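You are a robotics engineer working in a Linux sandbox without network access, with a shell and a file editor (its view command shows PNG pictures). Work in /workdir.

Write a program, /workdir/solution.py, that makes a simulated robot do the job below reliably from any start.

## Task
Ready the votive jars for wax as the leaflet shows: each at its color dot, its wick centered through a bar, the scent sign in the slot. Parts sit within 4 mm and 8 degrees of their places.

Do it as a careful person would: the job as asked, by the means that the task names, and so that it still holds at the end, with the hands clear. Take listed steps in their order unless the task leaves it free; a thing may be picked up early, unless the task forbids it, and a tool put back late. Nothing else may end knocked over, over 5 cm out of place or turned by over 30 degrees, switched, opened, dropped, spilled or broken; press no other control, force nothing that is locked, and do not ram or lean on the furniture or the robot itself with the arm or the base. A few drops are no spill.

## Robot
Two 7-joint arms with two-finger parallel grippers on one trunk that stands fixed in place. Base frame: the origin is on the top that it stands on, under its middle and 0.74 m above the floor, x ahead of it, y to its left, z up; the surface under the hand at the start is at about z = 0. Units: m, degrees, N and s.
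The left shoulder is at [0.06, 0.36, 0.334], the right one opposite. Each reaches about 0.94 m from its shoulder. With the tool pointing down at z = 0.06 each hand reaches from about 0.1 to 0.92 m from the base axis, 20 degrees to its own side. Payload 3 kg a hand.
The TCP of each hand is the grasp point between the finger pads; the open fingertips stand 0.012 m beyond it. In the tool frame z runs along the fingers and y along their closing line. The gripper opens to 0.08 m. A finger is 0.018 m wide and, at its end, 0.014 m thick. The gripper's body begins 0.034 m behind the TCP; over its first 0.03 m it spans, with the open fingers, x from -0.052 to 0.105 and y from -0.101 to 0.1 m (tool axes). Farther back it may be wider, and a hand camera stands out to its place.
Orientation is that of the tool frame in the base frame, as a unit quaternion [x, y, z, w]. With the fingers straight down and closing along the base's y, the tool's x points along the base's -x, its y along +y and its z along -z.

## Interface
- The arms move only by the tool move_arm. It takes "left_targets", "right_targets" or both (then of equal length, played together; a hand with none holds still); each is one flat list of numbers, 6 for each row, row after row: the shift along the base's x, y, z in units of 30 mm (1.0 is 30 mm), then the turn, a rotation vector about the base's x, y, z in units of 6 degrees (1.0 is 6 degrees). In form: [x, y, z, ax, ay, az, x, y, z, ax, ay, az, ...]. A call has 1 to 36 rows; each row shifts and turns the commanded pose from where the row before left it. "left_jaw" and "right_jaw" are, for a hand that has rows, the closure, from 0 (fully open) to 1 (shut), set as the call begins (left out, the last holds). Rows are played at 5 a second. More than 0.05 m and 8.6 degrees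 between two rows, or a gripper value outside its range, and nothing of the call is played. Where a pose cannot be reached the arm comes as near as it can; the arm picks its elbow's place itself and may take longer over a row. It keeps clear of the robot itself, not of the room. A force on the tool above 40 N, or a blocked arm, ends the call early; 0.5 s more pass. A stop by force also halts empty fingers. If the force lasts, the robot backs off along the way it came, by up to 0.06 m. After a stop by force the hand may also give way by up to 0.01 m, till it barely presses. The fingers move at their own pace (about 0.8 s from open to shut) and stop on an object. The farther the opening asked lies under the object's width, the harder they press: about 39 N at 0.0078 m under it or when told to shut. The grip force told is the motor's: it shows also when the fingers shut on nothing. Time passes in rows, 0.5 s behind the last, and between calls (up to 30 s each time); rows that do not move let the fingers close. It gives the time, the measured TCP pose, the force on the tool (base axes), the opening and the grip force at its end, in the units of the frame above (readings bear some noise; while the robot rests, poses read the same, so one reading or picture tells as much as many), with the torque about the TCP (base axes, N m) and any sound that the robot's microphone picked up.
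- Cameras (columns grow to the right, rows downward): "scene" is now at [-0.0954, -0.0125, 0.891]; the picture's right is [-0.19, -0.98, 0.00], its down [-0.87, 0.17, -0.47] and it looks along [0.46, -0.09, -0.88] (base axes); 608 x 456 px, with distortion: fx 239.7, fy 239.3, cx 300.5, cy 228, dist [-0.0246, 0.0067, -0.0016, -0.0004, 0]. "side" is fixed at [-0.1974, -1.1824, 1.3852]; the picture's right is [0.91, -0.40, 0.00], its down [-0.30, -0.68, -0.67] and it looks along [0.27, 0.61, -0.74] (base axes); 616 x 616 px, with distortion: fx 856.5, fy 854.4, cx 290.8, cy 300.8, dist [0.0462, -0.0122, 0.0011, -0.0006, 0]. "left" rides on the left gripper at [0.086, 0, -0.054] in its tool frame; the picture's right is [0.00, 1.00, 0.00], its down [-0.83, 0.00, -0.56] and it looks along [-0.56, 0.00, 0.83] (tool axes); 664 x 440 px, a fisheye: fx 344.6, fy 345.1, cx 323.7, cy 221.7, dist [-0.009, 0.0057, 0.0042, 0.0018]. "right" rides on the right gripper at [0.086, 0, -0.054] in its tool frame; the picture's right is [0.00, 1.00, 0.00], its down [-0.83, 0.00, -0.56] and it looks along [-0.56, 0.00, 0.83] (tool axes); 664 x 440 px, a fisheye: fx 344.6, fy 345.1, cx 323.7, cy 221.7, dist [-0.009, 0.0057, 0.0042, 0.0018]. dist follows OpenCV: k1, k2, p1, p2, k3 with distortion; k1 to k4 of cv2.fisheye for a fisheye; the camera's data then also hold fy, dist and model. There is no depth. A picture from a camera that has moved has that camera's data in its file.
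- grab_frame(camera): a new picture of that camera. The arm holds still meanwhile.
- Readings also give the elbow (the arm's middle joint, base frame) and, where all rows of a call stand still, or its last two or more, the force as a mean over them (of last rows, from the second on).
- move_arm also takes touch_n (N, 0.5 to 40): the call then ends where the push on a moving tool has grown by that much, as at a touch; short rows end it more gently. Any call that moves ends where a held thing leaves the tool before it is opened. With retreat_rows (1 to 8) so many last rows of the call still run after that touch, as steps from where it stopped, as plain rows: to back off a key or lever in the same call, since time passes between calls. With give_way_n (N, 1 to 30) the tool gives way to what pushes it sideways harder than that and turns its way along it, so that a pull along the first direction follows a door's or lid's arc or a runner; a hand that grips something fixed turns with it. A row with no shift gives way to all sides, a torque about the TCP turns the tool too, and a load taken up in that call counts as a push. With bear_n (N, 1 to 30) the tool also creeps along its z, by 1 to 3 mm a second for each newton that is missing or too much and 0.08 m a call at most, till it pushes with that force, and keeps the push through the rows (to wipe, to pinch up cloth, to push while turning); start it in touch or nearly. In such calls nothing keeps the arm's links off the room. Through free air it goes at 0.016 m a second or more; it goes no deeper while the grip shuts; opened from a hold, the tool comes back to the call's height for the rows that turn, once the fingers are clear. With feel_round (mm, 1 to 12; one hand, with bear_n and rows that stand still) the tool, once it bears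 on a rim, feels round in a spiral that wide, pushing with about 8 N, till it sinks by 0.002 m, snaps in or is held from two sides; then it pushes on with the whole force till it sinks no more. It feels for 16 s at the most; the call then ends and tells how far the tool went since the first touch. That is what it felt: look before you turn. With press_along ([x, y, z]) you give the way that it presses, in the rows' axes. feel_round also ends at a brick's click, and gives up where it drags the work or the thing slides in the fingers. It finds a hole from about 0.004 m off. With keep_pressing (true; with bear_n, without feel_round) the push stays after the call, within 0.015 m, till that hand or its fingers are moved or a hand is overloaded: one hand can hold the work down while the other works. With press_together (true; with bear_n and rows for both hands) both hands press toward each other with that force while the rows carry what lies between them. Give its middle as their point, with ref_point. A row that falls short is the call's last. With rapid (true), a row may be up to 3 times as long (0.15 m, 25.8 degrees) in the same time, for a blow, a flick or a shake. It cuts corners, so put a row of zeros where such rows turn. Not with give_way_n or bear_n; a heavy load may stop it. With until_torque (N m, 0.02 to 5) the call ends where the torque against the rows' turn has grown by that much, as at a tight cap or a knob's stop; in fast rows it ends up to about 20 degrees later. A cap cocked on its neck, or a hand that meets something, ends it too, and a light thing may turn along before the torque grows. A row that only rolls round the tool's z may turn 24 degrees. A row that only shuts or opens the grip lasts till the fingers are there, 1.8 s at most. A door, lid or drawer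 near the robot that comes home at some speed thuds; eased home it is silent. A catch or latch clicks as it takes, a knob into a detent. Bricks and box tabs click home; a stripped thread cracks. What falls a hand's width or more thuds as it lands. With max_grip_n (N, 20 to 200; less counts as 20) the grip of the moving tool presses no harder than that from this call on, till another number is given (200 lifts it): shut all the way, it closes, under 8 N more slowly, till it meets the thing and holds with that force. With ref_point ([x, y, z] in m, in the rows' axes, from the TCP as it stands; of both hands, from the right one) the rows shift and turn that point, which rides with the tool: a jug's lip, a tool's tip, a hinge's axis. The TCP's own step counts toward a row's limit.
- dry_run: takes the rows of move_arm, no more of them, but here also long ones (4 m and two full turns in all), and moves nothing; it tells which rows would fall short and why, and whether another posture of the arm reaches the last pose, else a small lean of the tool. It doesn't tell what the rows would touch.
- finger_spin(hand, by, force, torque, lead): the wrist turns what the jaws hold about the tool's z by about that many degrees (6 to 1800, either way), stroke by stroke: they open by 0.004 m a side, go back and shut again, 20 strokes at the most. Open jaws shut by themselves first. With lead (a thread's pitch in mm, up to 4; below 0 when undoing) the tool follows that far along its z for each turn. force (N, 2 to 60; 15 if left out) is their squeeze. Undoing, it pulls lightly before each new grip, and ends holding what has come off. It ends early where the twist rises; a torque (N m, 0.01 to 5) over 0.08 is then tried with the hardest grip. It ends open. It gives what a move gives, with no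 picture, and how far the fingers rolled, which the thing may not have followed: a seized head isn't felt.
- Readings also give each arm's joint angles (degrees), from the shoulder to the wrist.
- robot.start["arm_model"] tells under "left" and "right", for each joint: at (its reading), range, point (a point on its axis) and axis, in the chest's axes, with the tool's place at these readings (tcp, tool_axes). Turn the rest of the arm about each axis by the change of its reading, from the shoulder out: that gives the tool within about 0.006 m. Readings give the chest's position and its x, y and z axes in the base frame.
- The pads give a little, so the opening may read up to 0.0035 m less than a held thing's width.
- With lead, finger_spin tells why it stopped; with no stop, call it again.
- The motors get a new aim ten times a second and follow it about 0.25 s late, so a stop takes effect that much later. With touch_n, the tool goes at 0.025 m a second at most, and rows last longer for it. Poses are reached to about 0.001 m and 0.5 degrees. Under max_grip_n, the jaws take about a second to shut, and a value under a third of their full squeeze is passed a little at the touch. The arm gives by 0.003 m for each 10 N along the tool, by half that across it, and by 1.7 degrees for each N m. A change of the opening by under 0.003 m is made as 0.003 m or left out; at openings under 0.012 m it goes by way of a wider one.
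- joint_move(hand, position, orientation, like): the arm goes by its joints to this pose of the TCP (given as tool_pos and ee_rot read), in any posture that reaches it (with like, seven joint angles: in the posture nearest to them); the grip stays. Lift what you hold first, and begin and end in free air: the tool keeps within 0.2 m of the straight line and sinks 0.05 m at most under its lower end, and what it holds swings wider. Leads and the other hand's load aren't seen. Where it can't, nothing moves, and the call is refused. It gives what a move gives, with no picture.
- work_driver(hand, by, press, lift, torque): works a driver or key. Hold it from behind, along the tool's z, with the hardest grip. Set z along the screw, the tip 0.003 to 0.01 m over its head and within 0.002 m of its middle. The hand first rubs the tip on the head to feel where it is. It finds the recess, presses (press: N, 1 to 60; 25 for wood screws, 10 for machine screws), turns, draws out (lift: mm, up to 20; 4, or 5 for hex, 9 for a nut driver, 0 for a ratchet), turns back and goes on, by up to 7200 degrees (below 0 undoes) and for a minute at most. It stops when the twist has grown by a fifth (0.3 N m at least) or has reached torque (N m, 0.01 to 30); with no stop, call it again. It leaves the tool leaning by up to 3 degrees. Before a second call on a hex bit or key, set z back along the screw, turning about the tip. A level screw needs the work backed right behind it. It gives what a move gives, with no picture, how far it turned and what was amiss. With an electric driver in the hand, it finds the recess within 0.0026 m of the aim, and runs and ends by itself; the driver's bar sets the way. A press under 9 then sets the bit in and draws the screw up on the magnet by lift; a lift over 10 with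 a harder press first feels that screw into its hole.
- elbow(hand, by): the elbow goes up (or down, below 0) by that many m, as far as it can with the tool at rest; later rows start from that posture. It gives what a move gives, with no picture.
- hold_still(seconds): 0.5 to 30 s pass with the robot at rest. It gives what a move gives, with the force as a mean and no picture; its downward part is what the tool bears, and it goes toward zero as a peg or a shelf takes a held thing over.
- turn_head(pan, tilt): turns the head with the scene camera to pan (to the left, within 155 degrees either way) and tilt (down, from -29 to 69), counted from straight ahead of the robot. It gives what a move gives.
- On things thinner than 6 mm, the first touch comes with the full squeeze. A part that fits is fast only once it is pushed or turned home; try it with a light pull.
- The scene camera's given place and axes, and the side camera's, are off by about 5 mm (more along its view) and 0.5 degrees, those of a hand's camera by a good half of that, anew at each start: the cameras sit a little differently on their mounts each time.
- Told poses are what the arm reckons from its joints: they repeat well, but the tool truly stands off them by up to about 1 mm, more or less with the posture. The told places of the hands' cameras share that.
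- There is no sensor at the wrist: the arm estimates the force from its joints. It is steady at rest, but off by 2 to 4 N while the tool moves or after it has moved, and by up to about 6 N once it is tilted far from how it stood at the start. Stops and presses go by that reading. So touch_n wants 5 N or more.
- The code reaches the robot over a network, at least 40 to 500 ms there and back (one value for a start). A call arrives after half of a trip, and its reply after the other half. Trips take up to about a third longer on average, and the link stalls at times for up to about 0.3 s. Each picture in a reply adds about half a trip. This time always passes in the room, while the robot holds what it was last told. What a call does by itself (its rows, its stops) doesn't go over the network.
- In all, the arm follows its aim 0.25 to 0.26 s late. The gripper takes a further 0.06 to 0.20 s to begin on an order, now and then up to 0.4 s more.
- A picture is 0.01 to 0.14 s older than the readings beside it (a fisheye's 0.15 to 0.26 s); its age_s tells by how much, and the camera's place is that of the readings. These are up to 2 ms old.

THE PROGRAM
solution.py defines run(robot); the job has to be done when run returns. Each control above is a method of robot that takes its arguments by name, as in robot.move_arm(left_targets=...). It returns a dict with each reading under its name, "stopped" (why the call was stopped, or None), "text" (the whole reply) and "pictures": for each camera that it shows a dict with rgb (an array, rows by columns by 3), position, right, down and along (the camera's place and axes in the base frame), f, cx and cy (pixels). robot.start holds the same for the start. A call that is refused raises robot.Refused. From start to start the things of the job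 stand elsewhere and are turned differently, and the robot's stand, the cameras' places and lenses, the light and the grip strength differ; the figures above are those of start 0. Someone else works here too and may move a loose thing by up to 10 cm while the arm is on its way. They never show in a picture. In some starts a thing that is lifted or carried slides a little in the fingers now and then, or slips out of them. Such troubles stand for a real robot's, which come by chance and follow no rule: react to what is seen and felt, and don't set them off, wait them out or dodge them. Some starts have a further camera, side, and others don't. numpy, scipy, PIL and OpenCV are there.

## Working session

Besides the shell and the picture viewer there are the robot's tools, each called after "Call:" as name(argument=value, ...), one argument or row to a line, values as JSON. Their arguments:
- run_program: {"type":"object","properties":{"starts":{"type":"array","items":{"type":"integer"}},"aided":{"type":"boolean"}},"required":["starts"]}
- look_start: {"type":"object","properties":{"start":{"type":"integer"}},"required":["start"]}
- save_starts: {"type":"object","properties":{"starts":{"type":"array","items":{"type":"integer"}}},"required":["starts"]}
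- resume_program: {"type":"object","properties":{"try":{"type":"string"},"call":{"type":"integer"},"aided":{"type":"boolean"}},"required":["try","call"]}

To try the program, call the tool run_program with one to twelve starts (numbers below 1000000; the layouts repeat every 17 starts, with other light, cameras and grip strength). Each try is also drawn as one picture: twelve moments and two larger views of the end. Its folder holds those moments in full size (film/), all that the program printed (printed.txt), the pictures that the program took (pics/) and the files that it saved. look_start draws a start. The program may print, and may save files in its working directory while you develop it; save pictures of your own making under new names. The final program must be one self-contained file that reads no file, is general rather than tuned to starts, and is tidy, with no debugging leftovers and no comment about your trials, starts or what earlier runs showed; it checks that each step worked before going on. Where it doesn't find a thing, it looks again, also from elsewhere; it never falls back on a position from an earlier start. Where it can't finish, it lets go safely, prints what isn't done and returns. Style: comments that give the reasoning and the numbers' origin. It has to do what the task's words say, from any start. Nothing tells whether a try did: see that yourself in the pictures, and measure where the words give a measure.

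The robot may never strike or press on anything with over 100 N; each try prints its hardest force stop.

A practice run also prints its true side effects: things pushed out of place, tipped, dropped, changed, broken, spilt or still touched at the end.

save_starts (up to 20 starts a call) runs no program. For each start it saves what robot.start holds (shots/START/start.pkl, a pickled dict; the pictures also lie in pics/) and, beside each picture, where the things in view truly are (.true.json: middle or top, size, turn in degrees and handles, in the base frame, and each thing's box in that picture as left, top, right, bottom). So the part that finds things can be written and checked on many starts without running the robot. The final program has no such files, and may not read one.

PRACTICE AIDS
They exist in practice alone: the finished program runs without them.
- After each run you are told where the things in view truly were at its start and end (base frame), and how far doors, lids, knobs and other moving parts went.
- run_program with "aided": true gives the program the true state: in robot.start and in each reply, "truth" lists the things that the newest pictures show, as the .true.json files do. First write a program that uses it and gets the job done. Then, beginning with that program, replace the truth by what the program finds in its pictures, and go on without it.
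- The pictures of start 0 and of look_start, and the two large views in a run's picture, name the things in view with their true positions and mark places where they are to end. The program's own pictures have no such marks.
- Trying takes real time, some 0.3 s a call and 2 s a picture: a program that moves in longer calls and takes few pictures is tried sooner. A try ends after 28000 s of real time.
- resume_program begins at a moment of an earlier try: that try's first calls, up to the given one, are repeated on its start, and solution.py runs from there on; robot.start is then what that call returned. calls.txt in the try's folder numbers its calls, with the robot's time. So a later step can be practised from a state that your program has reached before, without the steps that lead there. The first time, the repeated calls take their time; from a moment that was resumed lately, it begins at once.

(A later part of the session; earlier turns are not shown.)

View /workdir/v/sd0.png

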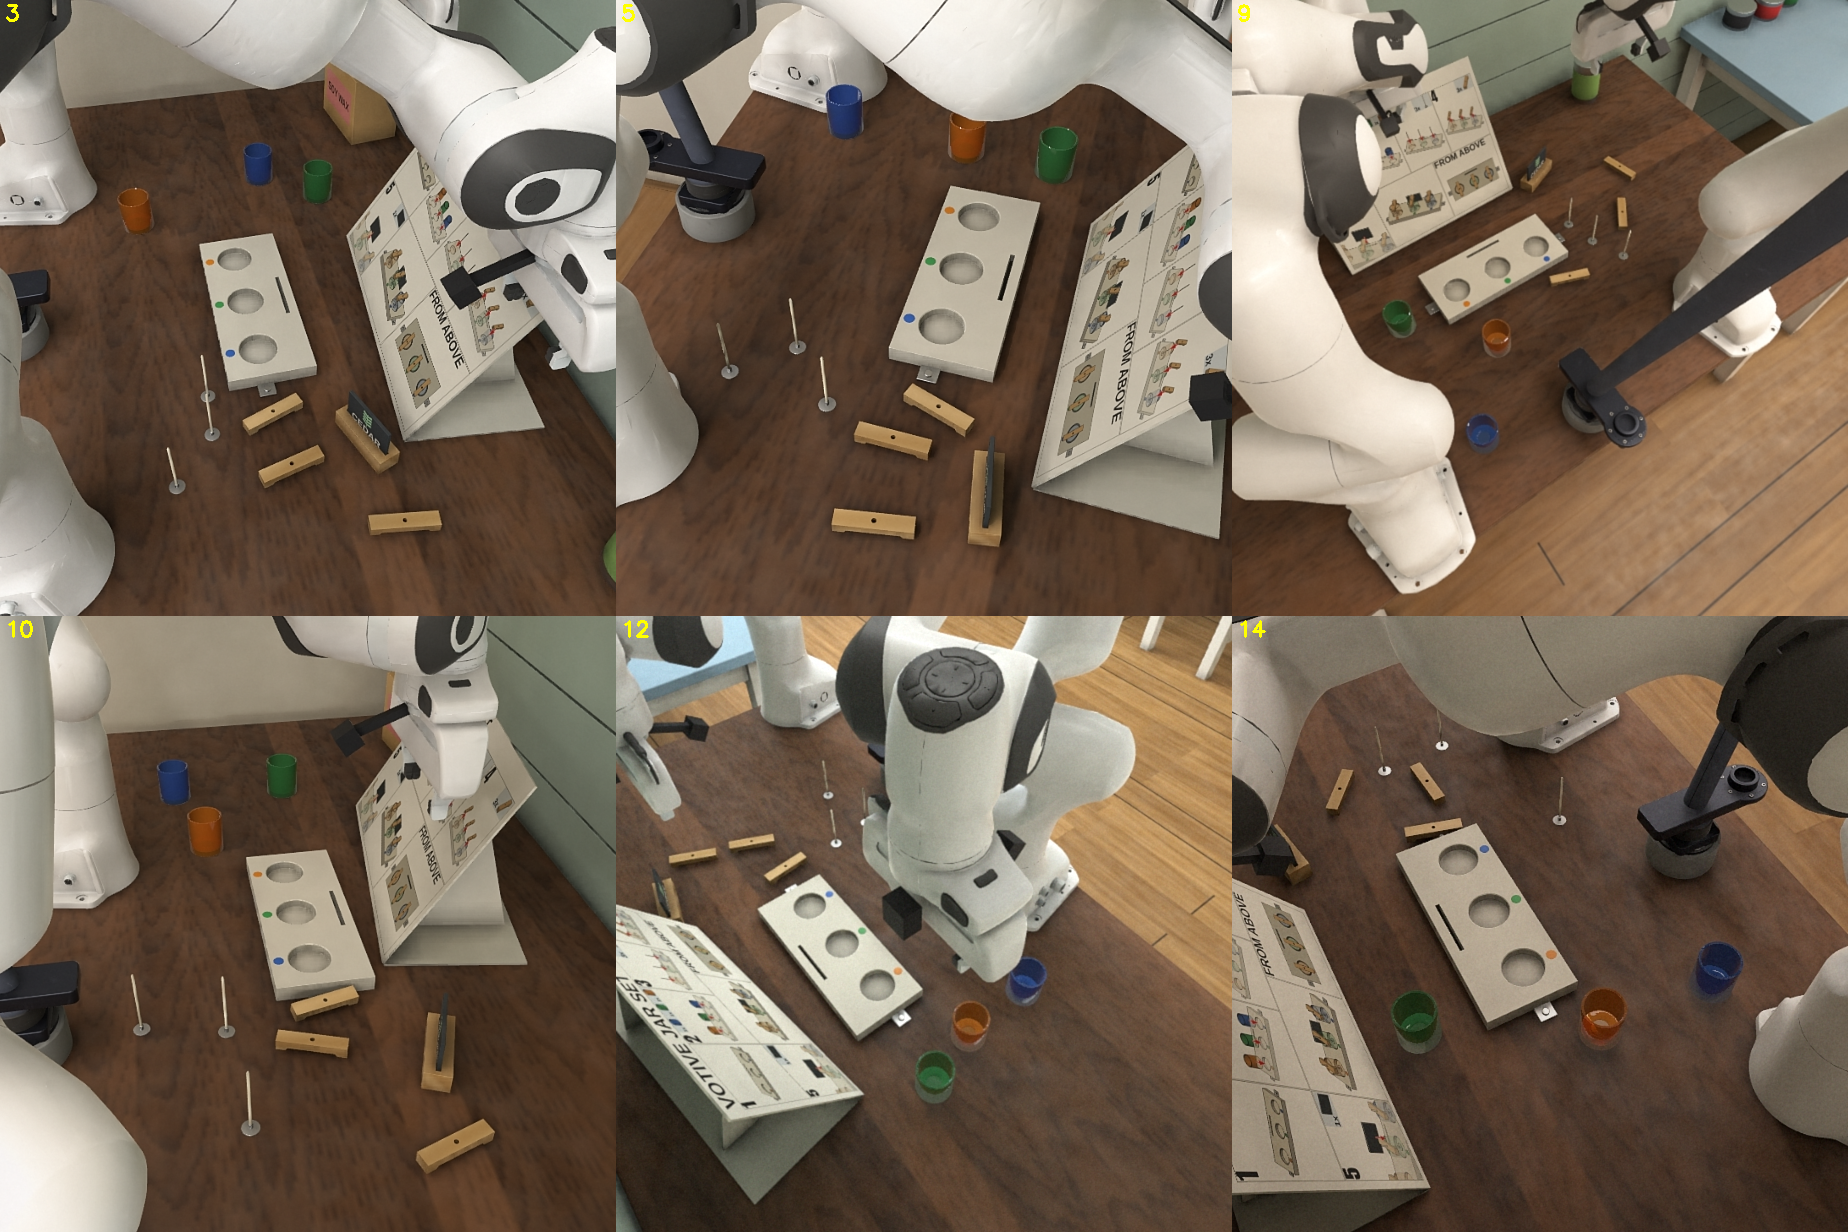

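```bash
mkdir -p /workdir/dev && cd /workdir/dev && cat > xlib.py <<'EOF'
import numpy as np, cv2, pickle, time, math
from scipy.spatial.transform import Rotation as Rot
DOWN = Rot.from_quat([0,1,0,0]).as_matrix()
def ori(yaw=0, pitch=0, roll=0):
    # yaw about base z, then pitch about tool y, roll about tool x
    return Rot.from_euler('z',yaw,degrees=True).as_matrix() @ DOWN @ Rot.from_euler('y',pitch,degrees=True).as_matrix() @ Rot.from_euler('x',roll,degrees=True).as_matrix()
class X:
    def __init__(s, robot):
        s.r=robot; s.last=robot.start; s.log=[]
    def pose(s,h):
        return np.array(s.last[h+'_tool_pos']), Rot.from_quat(s.last[h+'_ee_rot']).as_matrix()
    def go(s,h,p,R=None,step=0.04,ang=8,tail=0,show=False,**kw):
        p0,R0=s.pose(h)
        if R is None: R=R0
        d=np.array(p)-p0; rv=Rot.from_matrix(R@R0.T).as_rotvec(degrees=True)
        n=max(1,int(np.ceil(max(np.linalg.norm(d)/step,np.linalg.norm(rv)/ang))))
        rows=[list(d/n/0.03)+list(rv/n/6)]*n+[[0]*6]*tail
        while rows:
            s.last=s.r.move_arm(**{h+'_targets':[float(v) for r in rows[:36] for v in r]},**kw)
            rows=rows[36:]
            if s.last['stopped']: break
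        p1,R1=s.pose(h)
        print(h,'go',np.round(p,4),'err mm',np.round((p1-p)*1000,1),'deg',np.round(Rot.from_matrix(R1@R.T).as_rotvec(degrees=True),2),'stop',s.last['stopped'],'t',s.last['clock'],'F',s.last[h+'_wrist_force'],'open',s.last[h+'_opening'],s.last[h+'_grasp_force'], 'pics',list(s.last.get('pictures',{})))
        if show: print(s.last['text'])
        return s.last
    def jaw(s,h,w,n=5,**kw):
        s.last=s.r.move_arm(**{h+'_targets':[0.0]*6*n,h+'_jaw':float(1-w/0.08)},**kw)
        print(h,'jaw',w,'->',s.last[h+'_opening'],s.last[h+'_grasp_force'],s.last[h+'_wrist_force'],s.last[h+'_tool_pos'],s.last['stopped'],s.last['clock'])
    def look(s,c,tag=''):
        r=s.r.grab_frame(camera=c)
        if 'left_tool_pos' in r: s.last=r
        s.log.append((tag,c,r))
        return r
    def save(s):
        pickle.dump(s.log,open('log.pkl','wb'))
EOF
cat > e1.py <<'EOF'
def run(robot):
    x=X(robot)
    print([a for a in dir(robot) if not a.startswith('_')])
    print(robot.start.get('truth'))
    x.go('left',[0.35,0.40,0.33],show=True)
    print({k:(v if k not in('pictures','text') else '') for k,v in x.last.items()})
    r=x.look('scene'); print(r['text']); print(list(r))
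    x.go('right',[0.50,-0.40,0.30])
    x.go('right',[0.40,-0.05,0.25])
    x.look('right','tray')
    x.go('right',[0.40,0.0,0.15],ori(0,15))
    x.look('right','tray')
    x.go('right',[0.40,0.0,0.12],ori(0,30))
    x.look('right','tray')
    x.go('right',[0.35,-0.05,0.12],ori(60,0))
    x.look('right','tray')
    x.go('right',[0.35,0.05,0.12],ori(-60,0))
    x.look('right','tray')
    x.go('right',[0.36,-0.10,0.07],ori(0,0))
    x.look('right','tray')
    x.go('right',[0.36,-0.10,0.15],ori(0,0))
    x.go('right',[0.35,-0.33,0.15],ori(0,0))
    x.look('right','bars')
    x.go('right',[0.35,-0.33,0.11],ori(0,0))
    x.look('right','bars')
    x.go('right',[0.26,-0.25,0.13],ori(0,0))
    x.look('right','wick')
    d=robot.dry_run(right_targets=[-5,2,-1,0,0,0, -2,0,0,0,0,0, 0,0,0,0,0,25]); print(d)
    d=robot.dry_run(left_targets=[-8,-6,-9,0,0,0]); print(d)
    x.go('left',[0.30,0.233,0.2])
    x.look('left','jar')
    x.go('left',[0.30,0.233,0.10])
    x.look('left','jar')
    x.save()
EOF
cat xlib.py e1.py > ../solution.py
```

```text
(no output)
```

Call:
run_program(
  starts=[5],
  aided=true,
)

```text
start 5: the program ran to its end; ended at 29 s after 28 calls; force stops 0; side effects: none; picture: runs/003_start5/film.png
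truly, at the start (base frame, m): amber votive jar middle [0.295, 0.233, 0.031], turned 83.0 degrees; tabbed wick middle [0.186, -0.185, 0.045], turned -123.0 degrees; wick bar middle [0.373, -0.229, 0.007], turned -19.0 degrees; green votive jar middle [0.428, 0.224, 0.031], turned 39.0 degrees; tabbed wick middle [0.248, -0.253, 0.045], turned -62.0 degrees; wick bar middle [0.336, -0.282, 0.007], turned -1.0 degrees; blue votive jar middle [0.105, 0.237, 0.031], turned -134.0 degrees; tabbed wick middle [0.123, -0.241, 0.045], turned -63.0 degrees; wick bar middle [0.345, -0.382, 0.007], turned -170.0 degrees; scent sign middle [0.45, -0.324, 0.038], turned -81.0 degrees; scent oil tin middle [0.699, -0.52, 0.055], turned 0.0 degrees; leaflet middle [0.591, -0.086, 0.133], turned -91.0 degrees; sign block middle [0.45, -0.324, 0.013], turned -81.0 degrees
truly, at the end (base frame, m): amber votive jar middle [0.295, 0.233, 0.031], turned 83.0 degrees; tabbed wick middle [0.186, -0.185, 0.045], turned -123.0 degrees; wick bar middle [0.373, -0.229, 0.007], turned -19.0 degrees; green votive jar middle [0.428, 0.224, 0.031], turned 39.0 degrees; tabbed wick middle [0.248, -0.253, 0.045], turned -62.0 degrees; wick bar middle [0.336, -0.282, 0.007], turned -1.0 degrees; blue votive jar middle [0.105, 0.237, 0.031], turned -134.0 degrees; tabbed wick middle [0.123, -0.241, 0.045], turned -63.0 degrees; wick bar middle [0.345, -0.382, 0.007], turned -170.0 degrees; scent sign middle [0.45, -0.324, 0.038], turned -81.0 degrees; sign block middle [0.45, -0.324, 0.013], turned -81.0 degrees; leaflet middle [0.591, -0.086, 0.133], turned -91.0 degrees
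es': {}}
{'stopped': None, 'text': "left hand would fall short: row 1 (row 1: the arm would meet the robot's body; short by 0.293 m and 0.0 degrees; no clear posture reaches the last pose from here)", 'left hand would fall short': "row 1 (row 1: the arm would meet the robot's body; short by 0.293 m and 0.0 degrees; no clear posture reaches the last pose from here)", 'truth': [{'name': 'amber votive jar', 'centre': [0.295, 0.233, 0.031], 'size': [0.054, 0.054, 0.062], 'yaw': 83.0, 'tilt': 0, 'foot_top_z': [0.0, 0.062]}, {'name': 'tabbed wick', 'centre': [0.186, -0.185, 0.045], 'size': [0.02, 0.02, 0.09], 'yaw': -123.0, 'tilt': 0, 'foot_top_z': [0.0, 0.09]}, {'name': 'wick bar', 'centre': [0.373, -0.229, 0.007], 'size': [0.084, 0.018, 0.014], 'yaw': -19.0, 'tilt': 0, 'foot_top_z': [0.0, 0.014]}, {'name': 'green votive jar', 'centre': [0.428, 0.224, 0.031], 'size': [0.054, 0.054, 0.062], 'yaw': 39.0, 'tilt': 0, 'foot_top_z': [0.0, 0.062]}, {'name': 'tabbed wick', 'centre': [0.248, -0.253, 0.045], 'size': [0.02, 0.02, 0.09], 'yaw': -62.0, 'tilt': 0, 'foot_top_z': [0.0, 0.09]}, {'name': 'wick bar', 'centre': [0.336, -0.282, 0.007], 'size': [0.084, 0.018, 0.014], 'yaw': -1.0, 'tilt': 0, 'foot_top_z': [0.0, 0.014]}, {'name': 'blue votive jar', 'centre': [0.105, 0.237, 0.031], 'size': [0.054, 0.054, 0.062], 'yaw': -134.0, 'tilt': 0, 'foot_top_z': [0.0, 0.062]}, {'name': 'tabbed wick', 'centre': [0.123, -0.241, 0.045], 'size': [0.02, 0.02, 0.09], 'yaw': -63.0, 'tilt': 0, 'foot_top_z': [0.0, 0.09]}, {'name': 'wick bar', 'centre': [0.345, -0.382, 0.007], 'size': [0.084, 0.018, 0.014], 'yaw': -170.0, 'tilt': 0, 'foot_top_z': [0.0, 0.014]}, {'name': 'scent sign', 'centre': [0.45, -0.324, 0.038], 'size': [0.08, 0.005, 0.06], 'yaw': -81.0, 'tilt': 0, 'foot_top_z': [0.008, 0.068]}, {'name':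 'sign block', 'centre': [0.45, -0.324, 0.013], 'size': [0.094, 0.032, 0.026], 'yaw': -81.0, 'tilt': 0, 'foot_top_z': [0.0, 0.026]}, {'name': 'leaflet', 'centre': [0.591, -0.086, 0.133], 'size': [0.42, 0.193, 0.265], 'yaw': -91.0, 'tilt': 0, 'foot_top_z': [0.0, 0.265]}, {'name': 'soy wax box', 'centre': [0.689, 0.48, 0.07], 'size': [0.16, 0.1, 0.14], 'yaw': -84.0, 'tilt': 0, 'foot_top_z': [0.0, 0.14]}], 'pictures': {}}
left go [0.3   0.233 0.2  ] err mm [-1.2 -0.9 -0.3] deg [ 0.11 -0.23  0.11] stop None t 27.0 F [-0.5, -0.2, 1.5] open 0.0799 0.0 pics []
left go [0.3   0.233 0.1  ] err mm [-0.9  0.3 65.5] deg [-0.11  0.   -0.11] stop None t 28.8 F [0.5, 0.0, 1.5] open 0.0799 0.1 pics []
```

```bash
cd /workdir/runs/003_start5; ls . pics film; cut -c1-420 printed.txt; cat calls.txt | cut -c1-200 | head
```

```text
.:
calls.txt
film
film.png
log.pkl
pics
printed.txt
solution.py

film:
00_0s.png
01_4s.png
02_4s.png
03_9s.png
04_9s.png
05_17s.png
06_17s.png
07_22s.png
08_22s.png
09_29s.png
10_29s.png
11_29s.png

pics:
000_left.json
000_left.png
000_right.json
000_right.png
000_scene.json
000_scene.png
000_side.json
000_side.png
002_scene.json
002_scene.png
005_right.json
005_right.png
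008_right.json
008_right.png
010_right.json
010_right.png
012_right.json
012_right.png
015_right.json
015_right.png
017_right.json
017_right.png
021_right.json
021_right.png
023_right.json
023_right.png
025_right.json
025_right.png
029_left.json
029_left.png
032_left.json
032_left.png
['Refused', 'start']
[{'name': 'amber votive jar', 'centre': [0.295, 0.233, 0.031], 'size': [0.054, 0.054, 0.062], 'yaw': 83.0, 'tilt': 0, 'foot_top_z': [0.0, 0.062]}, {'name': 'tabbed wick', 'centre': [0.186, -0.185, 0.045], 'size': [0.02, 0.02, 0.09], 'yaw': -123.0, 'tilt': 0, 'foot_top_z': [0.0, 0.09]}, {'name': 'wick bar', 'centre': [0.373, -0.229, 0.007], 'size': [0.084, 0.018, 0.014], 'yaw': -19.0, 'tilt': 0, 'foot_top_z': [0.0, 0.
left go [0.35 0.4  0.33] err mm [-0.1 -0.3  0. ] deg [ 0.11 -0.    0.11] stop None t 3.5 F [0.9, 1.0, 0.9] open 0.0799 0.1 pics []
clock: 3.5
left_tool_pos: [0.3499, 0.3997, 0.33]
left_ee_rot: [0.0, 1.0, 0.002, 0.0]
left_wrist_force: [0.9, 1.0, 0.9]
left_ft_torque: [-0.1, 0.11, -0.06]
left_opening: 0.0799
left_grasp_force: 0.1
left_joint angles: [8.7, -50.1, -14.9, 160.3, -12.4, 69.3, 3.5]
left_elbow: [-0.1261, 0.41, 0.5979]
right_tool_pos: [0.6945, -0.3595, 0.2406]
right_ee_rot: [0.0, 1.0, 0.001, 0.0]
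right_wrist_force: [0.3, 0.4, -0.3]
right_ft_torque: [0.07, -0.02, -0.05]
right_opening: 0.0799
right_grasp_force: 0.1
right_joint angles: [0.7, 20.0, -0.7, 105.3, 0.4, 54.6, -0.2]
right_elbow: [0.2459, -0.3588, 0.6029]
left joints allow a turn about the tool's z of: [260.0, -180.0]
chest position: [-0.0001, -0.0001, 0.3339]
chest axes: [[1.0, 0.0, 0.0], [0.0, 1.0, 0.0], [0.0, 0.0, 1.0]]
head pan, tilt: [-1.2, 67.2]
{'stopped': None, 'text': '', 'clock': 3.5, 'left_tool_pos': [0.3499, 0.3997, 0.33], 'left_ee_rot': [0.0, 1.0, 0.002, 0.0], 'left_wrist_force': [0.9, 1.0, 0.9], 'left_ft_torque': [-0.1, 0.11, -0.06], 'left_opening': 0.0799, 'left_grasp_force': 0.1, 'left_joint angles': [8.7, -50.1, -14.9, 160.3, -12.4, 69.3, 3.5], 'left_elbow': [-0.1261, 0.41, 0.5979], 'right_tool_pos': [0.6945, -0.3595, 0.2406], 'right_ee_rot': [0.0
taken
['stopped', 'text', 'taken', 'truth', 'pictures']
right go [ 0.5 -0.4  0.3] err mm [ 0.2 -0.3  0.2] deg [-0.   -0.11 -0.11] stop None t 5.5 F [0.7, 1.0, -0.6] open 0.0799 0.1 pics []
right go [ 0.4  -0.05  0.25] err mm [ 0.1  0.1 -0.1] deg [-0.23  0.11 -0.  ] stop None t 8.2 F [0.5, 0.1, -0.5] open 0.0799 0.1 pics []
right go [0.4  0.   0.15] err mm [ 0.5  0.  -0.2] deg [-0.11 -0.18  0.01] stop None t 9.4 F [0.6, -0.6, 0.0] open 0.0799 0.1 pics []
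right go [0.4  0.   0.12] err mm [-1.1  0.1  0.6] deg [0.28 0.02 0.16] stop None t 10.4 F [0.1, 2.9, -0.4] open 0.0799 0.0 pics []
right go [ 0.35 -0.05  0.12] err mm [ 1.1 -0.6 -0.3] deg [-0.02  0.26 -0.25] stop None t 12.9 F [1.6, 0.7, -0.3] open 0.0799 0.2 pics []
right go [0.35 0.05 0.12] err mm [-0.1 -0.2 -0.1] deg [-0.14  0.21 -0.1 ] stop None t 16.5 F [0.7, -0.5, -0.4] open 0.0799 0.0 pics []
right go [ 0.36 -0.1   0.07] err mm [-0.5 -0.4 -0.2] deg [0.34 0.   0.34] stop None t 18.8 F [0.3, 1.0, -0.6] open 0.0799 0.0 pics []
right go [ 0.36 -0.1   0.15] err mm [0.5 0.  0.3] deg [-0.11  0.34 -0.23] stop None t 20.0 F [0.6, 0.4, -0.8] open 0.0799 0.1 pics []
right go [ 0.35 -0.33  0.15] err mm [-0.2  0.3 -0.3] deg [ 0.   -0.23  0.11] stop None t 22.4 F [0.4, -0.3, -0.9] open 0.0799 0.0 pics []
right go [ 0.35 -0.33  0.11] err mm [-0.5  0.3  0.8] deg [-0.23 -0.23  0.  ] stop None t 23.2 F [0.9, 0.1, -1.5] open 0.0799 0.0 pics []
right go [ 0.26 -0.25  0.13] err mm [ 51.3 -45.1 -11.4] deg [-0.23  0.    0.  ] stop None t 24.8 F [1.7, 0.1, -0.8] open 0.0799 0.0 pics []
{'stopped': None, 'text': 'right hand would fall short: row 1, 2, 3 (row 1: joint 4 at its end (1 is at the shoulder); short by 0.164 m and 0.0 degrees; no clear posture reaches the last pose from here)', 'right hand would fall short': 'row 1, 2, 3 (row 1: joint 4 at its end (1 is at the shoulder); short by 0.164 m and 0.0 degrees; no clear posture reaches the last pose from here)', 'truth': [{'name': 'amber votive j
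{'stopped': None, 'text': "left hand would fall short: row 1 (row 1: the arm would meet the robot's body; short by 0.293 m and 0.0 degrees; no clear posture reaches the last pose from here)", 'left hand would fall short': "row 1 (row 1: the arm would meet the robot's body; short by 0.293 m and 0.0 degrees; no clear posture reaches the last pose from here)", 'truth': [{'name': 'amber votive jar', 'centre': [0.295, 0.2
left go [0.3   0.233 0.2  ] err mm [-1.2 -0.9 -0.3] deg [ 0.11 -0.23  0.11] stop None t 27.0 F [-0.5, -0.2, 1.5] open 0.0799 0.0 pics []
left go [0.3   0.233 0.1  ] err mm [-0.9  0.3 65.5] deg [-0.11  0.   -0.11] stop None t 28.8 F [0.5, 0.0, 1.5] open 0.0799 0.1 pics []
1 3.5 s move_arm
2 3.6 s grab_frame
3 5.5 s move_arm
4 8.2 s move_arm
5 8.2 s grab_frame
6 9.4 s move_arm
7 9.5 s grab_frame
8 10.4 s move_arm
9 10.5 s grab_frame
10 12.9 s move_arm
```

View /workdir/runs/003_start5/film.png

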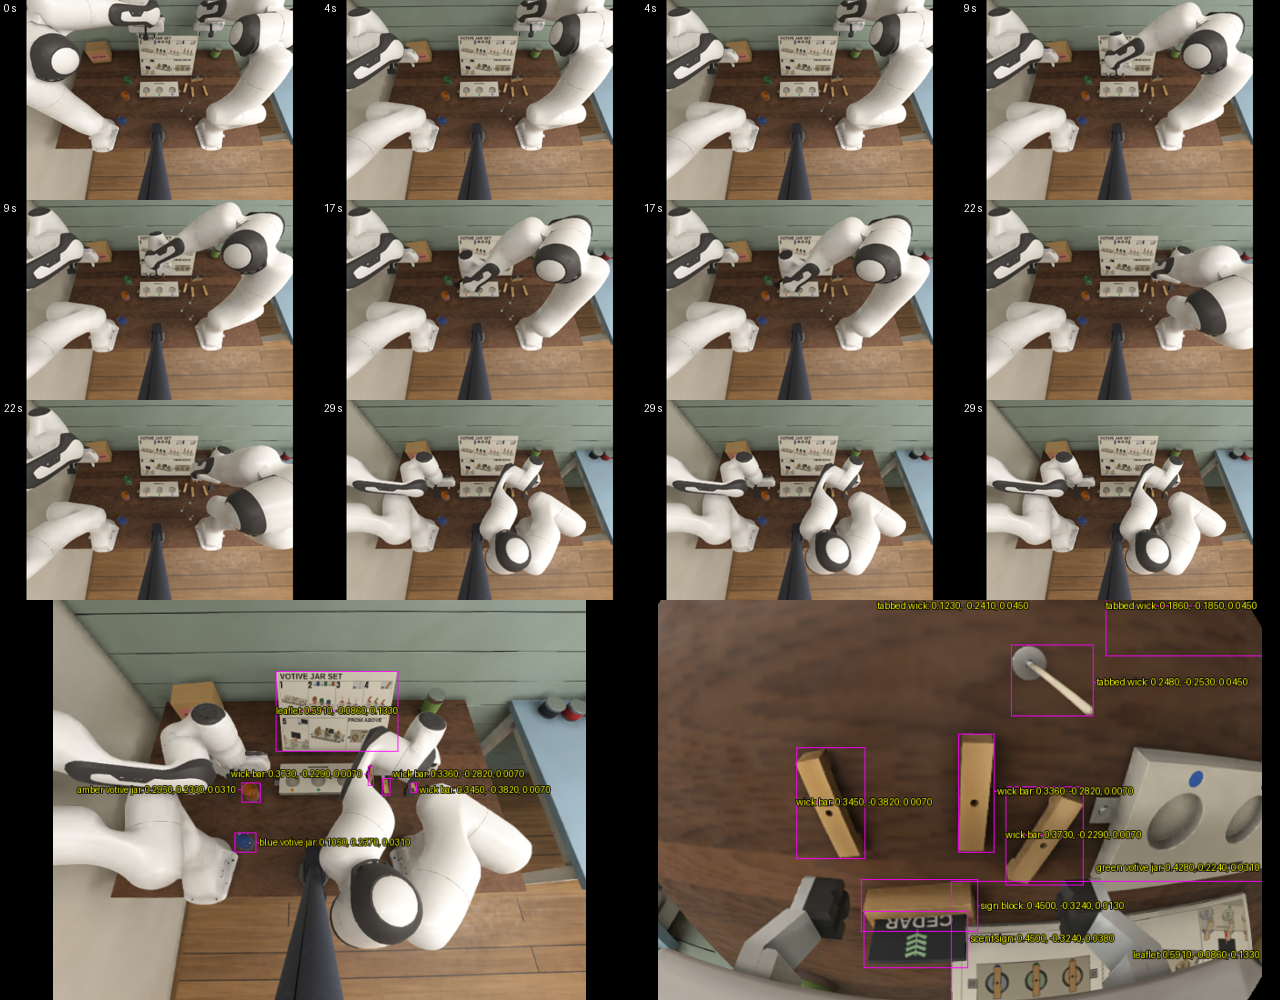

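```bash
cd /workdir; cat > dev/mont.py <<'EOF'
import sys, cv2, numpy as np
def mont(files, cols, name, sc=1, labels=None):
    ims=[cv2.imread(f) if isinstance(f,str) else f.copy() for f in files]
    H=max(i.shape[0] for i in ims); W=max(i.shape[1] for i in ims)
    ims=[cv2.copyMakeBorder(i,0,H-i.shape[0],0,W-i.shape[1],0) for i in ims]
    for k,(im,f) in enumerate(zip(ims,files)):
        t=labels[k] if labels else (f.split('/')[-1][:-4] if isinstance(f,str) else '')
        cv2.putText(im,str(t),(5,18),0,0.55,(0,255,255),1,cv2.LINE_AA)
    while len(ims)%cols: ims.append(np.zeros_like(ims[0]))
    m=np.vstack([np.hstack(ims[i:i+cols]) for i in range(0,len(ims),cols)])
    cv2.imwrite(name,cv2.resize(m,None,fx=sc,fy=sc,interpolation=cv2.INTER_AREA if sc<1 else cv2.INTER_CUBIC))
if __name__=='__main__':
    mont(sys.argv[4:],int(sys.argv[2]),sys.argv[1],float(sys.argv[3]))
EOF
python3 dev/mont.py v/m.png 3 1 runs/003_start5/pics/0{05,08,10,12,15,17,21,23}_right.png runs/003_start5/pics/032_left.png
```

```text
(no output)
```

View /workdir/v/m.png

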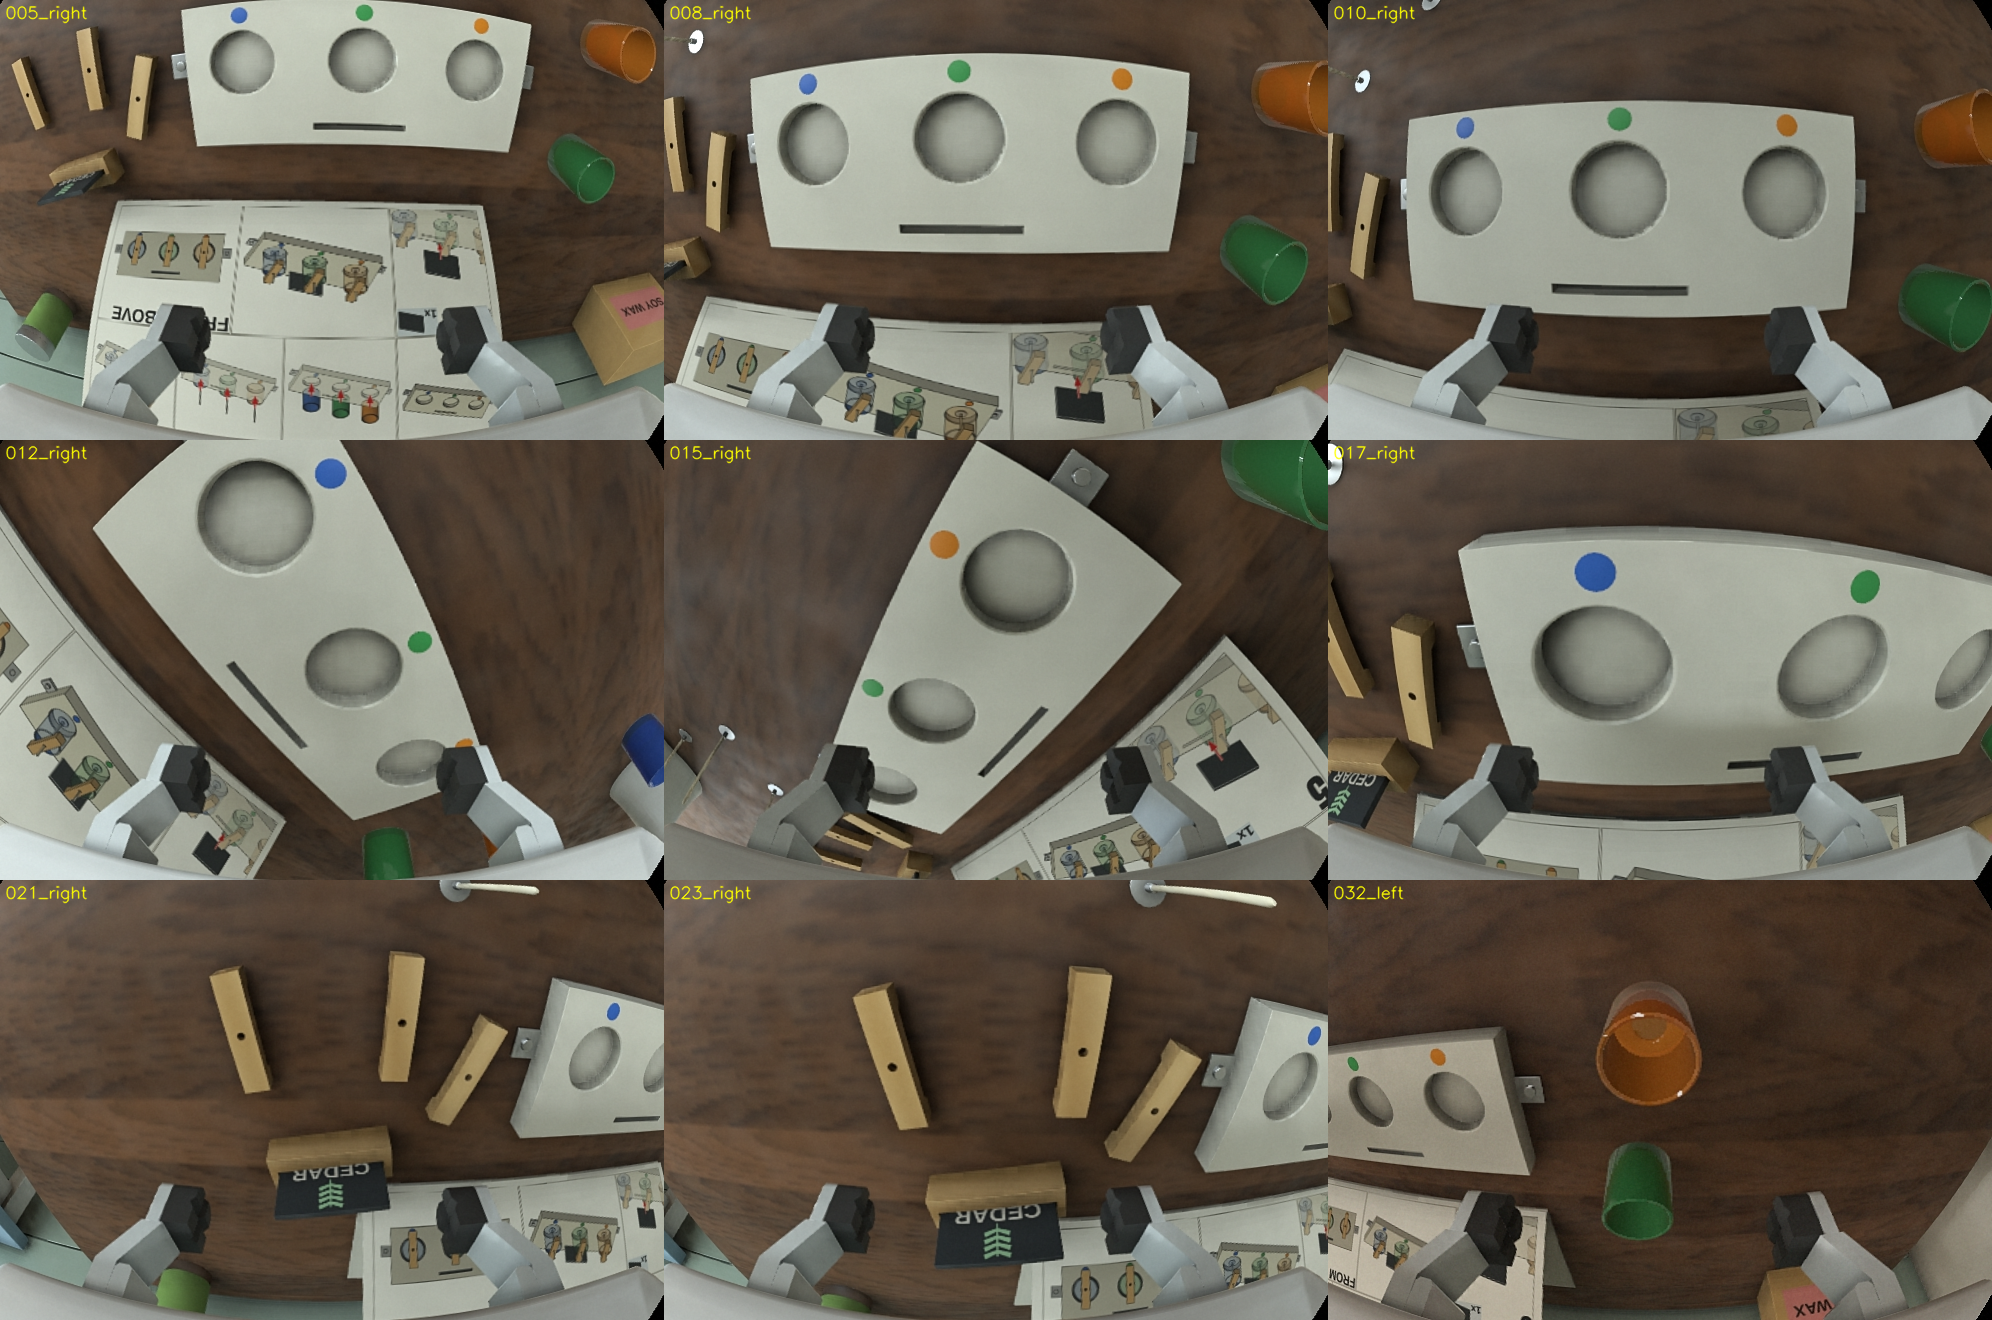

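```bash
cd /workdir/dev; cat > vis0.py <<'EOF'
import numpy as np, cv2, pickle, json
from scipy.spatial.transform import Rotation as Rot
from scipy.optimize import least_squares
from scipy.ndimage import map_coordinates, gaussian_filter
def loadpic(path):
    d=json.load(open(path[:-4]+'.json')); d['rgb']=cv2.imread(path)[:,:,::-1].copy(); return d
class V:
    def __init__(s,p):
        s.p=p; s.rgb=p['rgb']; s.c=np.array(p['position'],float)
        R=np.array([p['right'],p['down'],p['along']],float).T
        u,_,vt=np.linalg.svd(R); s.R=u@vt; s.corr=np.zeros(6)
        s.img=s.rgb.astype(np.float32)
    def pose(s,corr=None):
        corr=s.corr if corr is None else corr
        return s.c+s.R@corr[:3], s.R@Rot.from_rotvec(corr[3:6]).as_matrix()
    def proj(s,P,corr=None):
        c,R=s.pose(corr); q=(np.asarray(P,float)-c)@R; p=s.p; k=p['dist']
        fs=1+(corr[6] if corr is not None and len(corr)>6 else 0)
        if p['model']=='fisheye':
            r=np.hypot(q[...,0],q[...,1])+1e-12; t=np.arctan2(r,q[...,2]); t2=t*t
            d=t*(1+t2*(k[0]+t2*(k[1]+t2*(k[2]+t2*k[3]))))/r*fs
            return np.stack([p['cx']+p['f']*d*q[...,0],p['cy']+p['fy']*d*q[...,1]],-1)
        x=q[...,0]/q[...,2]; y=q[...,1]/q[...,2]; r2=x*x+y*y; d=1+r2*(k[0]+r2*(k[1]+r2*k[4]))
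        return np.stack([p['cx']+p['f']*(x*d+2*k[2]*x*y+k[3]*(r2+2*x*x)),p['cy']+p['fy']*(y*d+k[2]*(r2+2*y*y)+2*k[3]*x*y)],-1)
    def ray(s,uv,corr=None):
        c,R=s.pose(corr); p=s.p; k=p['dist']; uv=np.asarray(uv,float)
        x=(uv[...,0]-p['cx'])/p['f']; y=(uv[...,1]-p['cy'])/p['fy']
        if p['model']=='fisheye':
            d=np.hypot(x,y)+1e-12; t=d.copy()
            for _ in range(8):
                t2=t*t; t=d/(1+t2*(k[0]+t2*(k[1]+t2*(k[2]+t2*k[3]))))
            q=np.stack([np.sin(t)*x/d,np.sin(t)*y/d,np.cos(t)],-1)
        else:
            a,b=x.copy(),y.copy()
            for _ in range(8):
                r2=a*a+b*b; d=1+r2*(k[0]+r2*(k[1]+r2*k[4]))
                a,b=(x-2*k[2]*a*b-k[3]*(r2+2*a*a))/d,(y-k[2]*(r2+2*b*b)-2*k[3]*a*b)/d
            q=np.stack([a,b,np.ones_like(a)],-1); q/=np.linalg.norm(q,axis=-1,keepdims=True)
        return c,q@R.T
    def plane(s,uv,z,corr=None):
        c,d=s.ray(uv,corr); return c+d*((z-c[2])/d[...,2])[...,None]
    def ortho(s,o,ex,ey,w,h,res):
        a,b=np.meshgrid((np.arange(w)-w/2)*res,(np.arange(h)-h/2)*res)
        uv=s.proj(np.array(o)+a[...,None]*np.array(ex)+b[...,None]*np.array(ey)).astype(np.float32)
        return cv2.remap(s.rgb,uv[...,0],uv[...,1],cv2.INTER_CUBIC)
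def tri(obs):
    A=np.zeros((3,3)); b=np.zeros(3)
    for v,uv in obs:
        c,d=v.ray(uv); M=np.eye(3)-np.outer(d,d); A+=M; b+=M@c
    return np.linalg.solve(A,b)
def save(name,rgb,sc=1):
    cv2.imwrite(name,cv2.resize(np.ascontiguousarray(rgb[:,:,::-1]),None,fx=sc,fy=sc,interpolation=cv2.INTER_CUBIC))
EOF
cat > t1.py <<'EOF'
from vis0 import *
vs=[V(loadpic(f'../runs/003_start5/pics/{n:03d}_right.png')) for n in (5,8,10,12,15,17)]
print(tri([(vs[0],(239,15)),(vs[1],(144,83)),(vs[3],(330,33)),(vs[5],(267,131))]))
print(tri([(vs[0],(364,12)),(vs[1],(295,71)),(vs[3],(420,202)),(vs[4],(209,248)),(vs[5],(537,146))]))
print(tri([(vs[0],(481,26)),(vs[1],(458,79)),(vs[4],(280,104))]))
o=vs[2].ortho([0.36,-0.0,0.024],[0,-1,0],[-1,0,0],1800,800,0.0002)
save('../v/m.png',o)
EOF
python3 t1.py
```

```text
[ 0.30858016 -0.1172385   0.0183378 ]
[ 0.30926984 -0.01828141  0.0185458 ]
[0.30983948 0.08059558 0.02241313]
```

View /workdir/v/m.png

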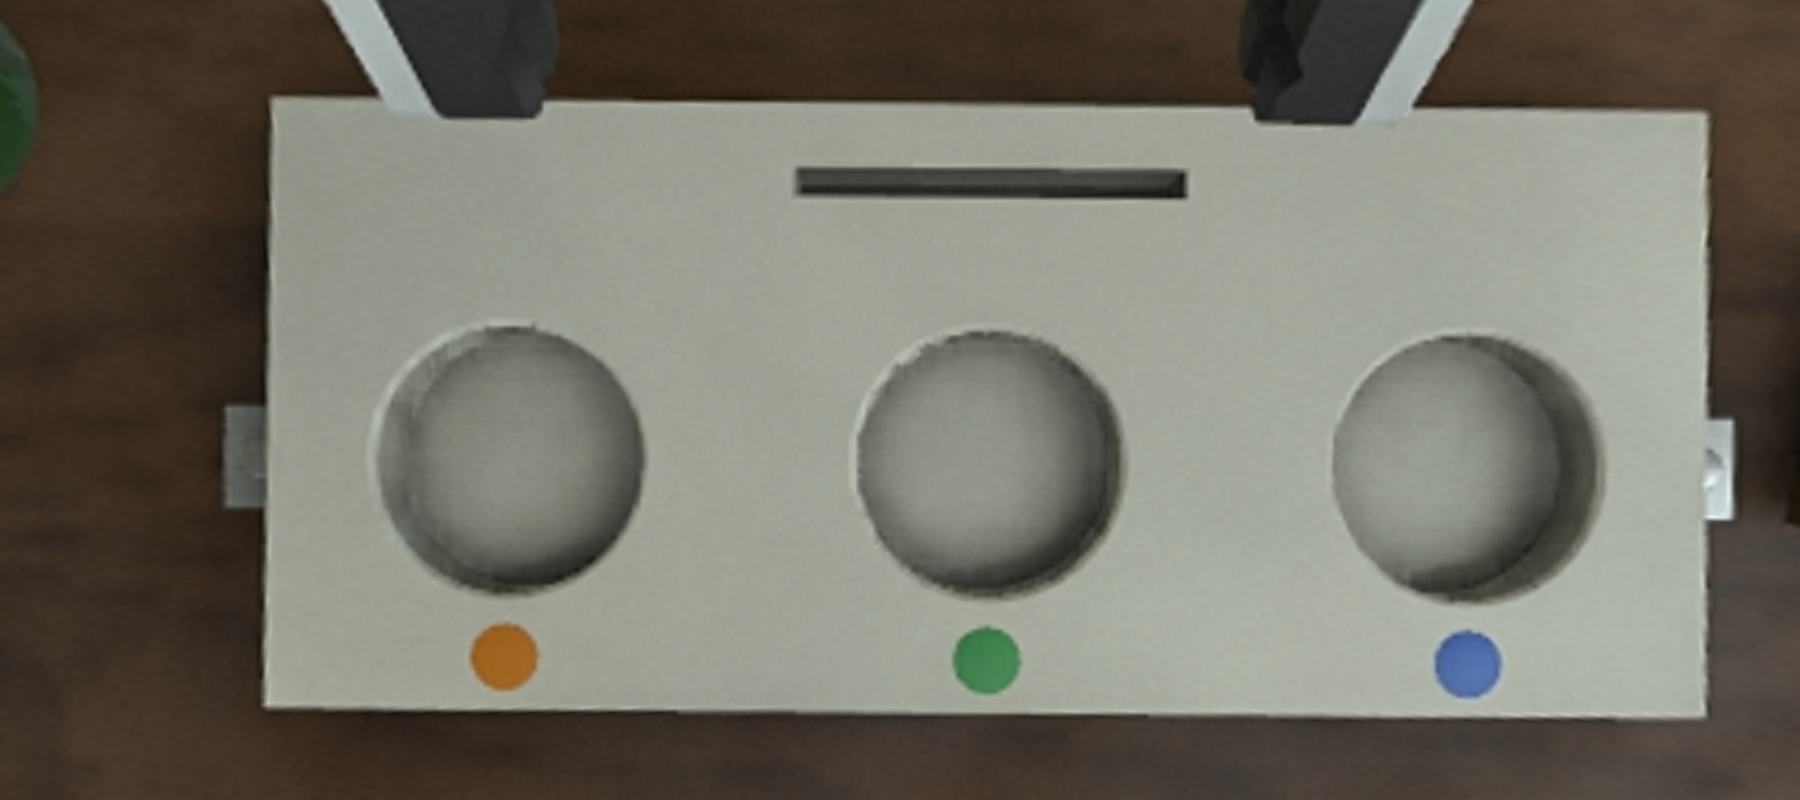

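```bash
cd /workdir/dev; cat > t2.py <<'EOF'
from vis0 import *
import sys
vs=[V(loadpic(f'../runs/003_start5/pics/{n:03d}_right.png')) for n in (5,8,10,12,15,17)]
names=['x','y','yaw','z','sp','dx','dr','sx','sw','sl','x0','x1','hl','bias']
g0=np.array([0.351,-0.018,-0.007,0.02,0.1,-0.042,0.007,0.057,0.003,0.0405,-0.053,0.074,0.15,0])
def curves(g):
    x,y,yaw,z,sp,dx,dr,sx,sw,sl,x0,x1,hl,b=g
    out=[] # pts, outward (from bright to dark) normals
    a=np.linspace(0,2*np.pi,24,endpoint=False); u=np.stack([np.cos(a),np.sin(a)],1)
    for k in(-1,0,1): out.append((np.array([dx,k*sp])+dr*u,-u))
    def seg(p,q,n,N):
        t=np.linspace(0,1,N)[:,None]; out.append((np.array(p)*(1-t)+np.array(q)*t,np.tile(n,(N,1))))
    seg((sx-sw,-sl+.004),(sx-sw,sl-.004),(1,0),25); seg((sx+sw,-sl+.004),(sx+sw,sl-.004),(-1,0),25)
    seg((sx-.001,-sl),(sx+.001,-sl),(0,1),3); seg((sx-.001,sl),(sx+.001,sl),(0,-1),3)
    seg((x1,-hl+.005),(x1,hl-.005),(1,0),50); seg((x0,-hl+.005),(x0,hl-.005),(-1,0),50)
    for s in(-1,1):
        seg((x0+.004,s*hl),(-.02,s*hl),(0,s),10); seg((.03,s*hl),(x1-.004,s*hl),(0,s),10)
    P=np.vstack([o[0] for o in out]); N=np.vstack([o[1] for o in out]).astype(float); idx=np.concatenate([[i]*len(o[0]) for i,o in enumerate(out)])
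    R=np.array([[np.cos(yaw),-np.sin(yaw)],[np.sin(yaw),np.cos(yaw)]])
    P=np.c_[P@R.T+[x,y],np.full(len(P),z)]; N=np.c_[N@R.T,np.zeros(len(P))]
    return P,N,idx
def measure(v,g,corr,rng):
    P,N,idx=curves(g); T=np.cross(N,[0,0,1]); uv=v.proj(P,corr); t=v.proj(P+T*1e-4,corr)-uv; t/=np.linalg.norm(t,axis=1,keepdims=True)
    n=np.c_[-t[:,1],t[:,0]]; n*=np.sign(((v.proj(P+N*1e-4,corr)-uv)*n).sum(1))[:,None]
    s=np.arange(-rng-1,rng+1.01,0.25); q=uv[:,None]+s[None,:,None]*n[:,None]
    im=gaussian_filter(v.img.min(2),0.7); pr=map_coordinates(im,[q[...,1],q[...,0]],order=3)
    d=-(pr[:,4:]-pr[:,:-4]); ss=s[2:-2]; k=np.clip(d.argmax(1),1,d.shape[1]-2); i=np.arange(len(k))
    a,b,c=d[i,k-1],d[i,k],d[i,k+1]; off=ss[k]+0.25*0.5*(a-c)/(a-2*b+c-1e-9)
    cam=v.pose(corr)[0]; facing=((cam-P)*N).sum(1)>0
    ok=(b>8)&(abs(off)<rng-.5)&(uv[:,0]>8)&(uv[:,0]<655)&(uv[:,1]>8)&(uv[:,1]<295)&~(facing&(idx>=7))
    return np.where(ok)[0],(uv+off[:,None]*n)[ok],n[ok]
for fs in (0,1):
  x=np.r_[g0,np.zeros(6+fs)]
  for rng in (10,6,4,3,2,2):
    ms=[measure(v,x[:14],x[14:],rng) for v in vs]
    def res(x):
        P=curves(x[:14])[0]
        return np.concatenate([((v.proj(P[i],x[14:])-uv)*n).sum(1)+x[13] for v,(i,uv,n) in zip(vs,ms)])
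    r=least_squares(res,x,loss='cauchy',f_scale=rng/6,x_scale='jac'); x=r.x
  print(len(r.fun),np.median(abs(r.fun)),[np.round(np.median(abs(((v.proj(curves(x[:14])[0][i],x[14:])-uv)*n).sum(1)+x[13])),2) for v,(i,uv,n) in zip(vs,ms)])
  print({k:round(float(v)*1000,2) for k,v in zip(names,x)},x[14:17]*1000,np.degrees(x[17:20]),x[20:])
EOF
python3 t2.py
```

```text
891 0.2302057422236993 [np.float64(0.15), np.float64(0.99), np.float64(0.28), np.float64(0.18), np.float64(0.15), np.float64(0.18)]
{'x': 341.46, 'y': -18.26, 'yaw': -3.27, 'z': 23.19, 'sp': 100.51, 'dx': -35.23, 'dr': 6.97, 'sx': 64.69, 'sw': 3.04, 'sl': 41.1, 'x0': -46.27, 'x1': 80.78, 'hl': 150.49, 'bias': 59.96} [ 0.48608451 -1.35152719 -8.55882534] [-0.58027485 -0.00871163 -0.34642652] []
886 0.2245044214481646 [np.float64(0.15), np.float64(1.01), np.float64(0.28), np.float64(0.18), np.float64(0.15), np.float64(0.17)]
{'x': 341.76, 'y': -18.3, 'yaw': -2.9, 'z': 23.14, 'sp': 100.51, 'dx': -35.52, 'dr': 7.0, 'sx': 64.44, 'sw': 3.08, 'sl': 41.14, 'x0': -46.52, 'x1': 80.49, 'hl': 150.46, 'bias': 103.3} [ 0.42016214 -1.38807642 -8.3662061 ] [-0.59560697  0.00423775 -0.3631358 ] [-0.00075015]
```

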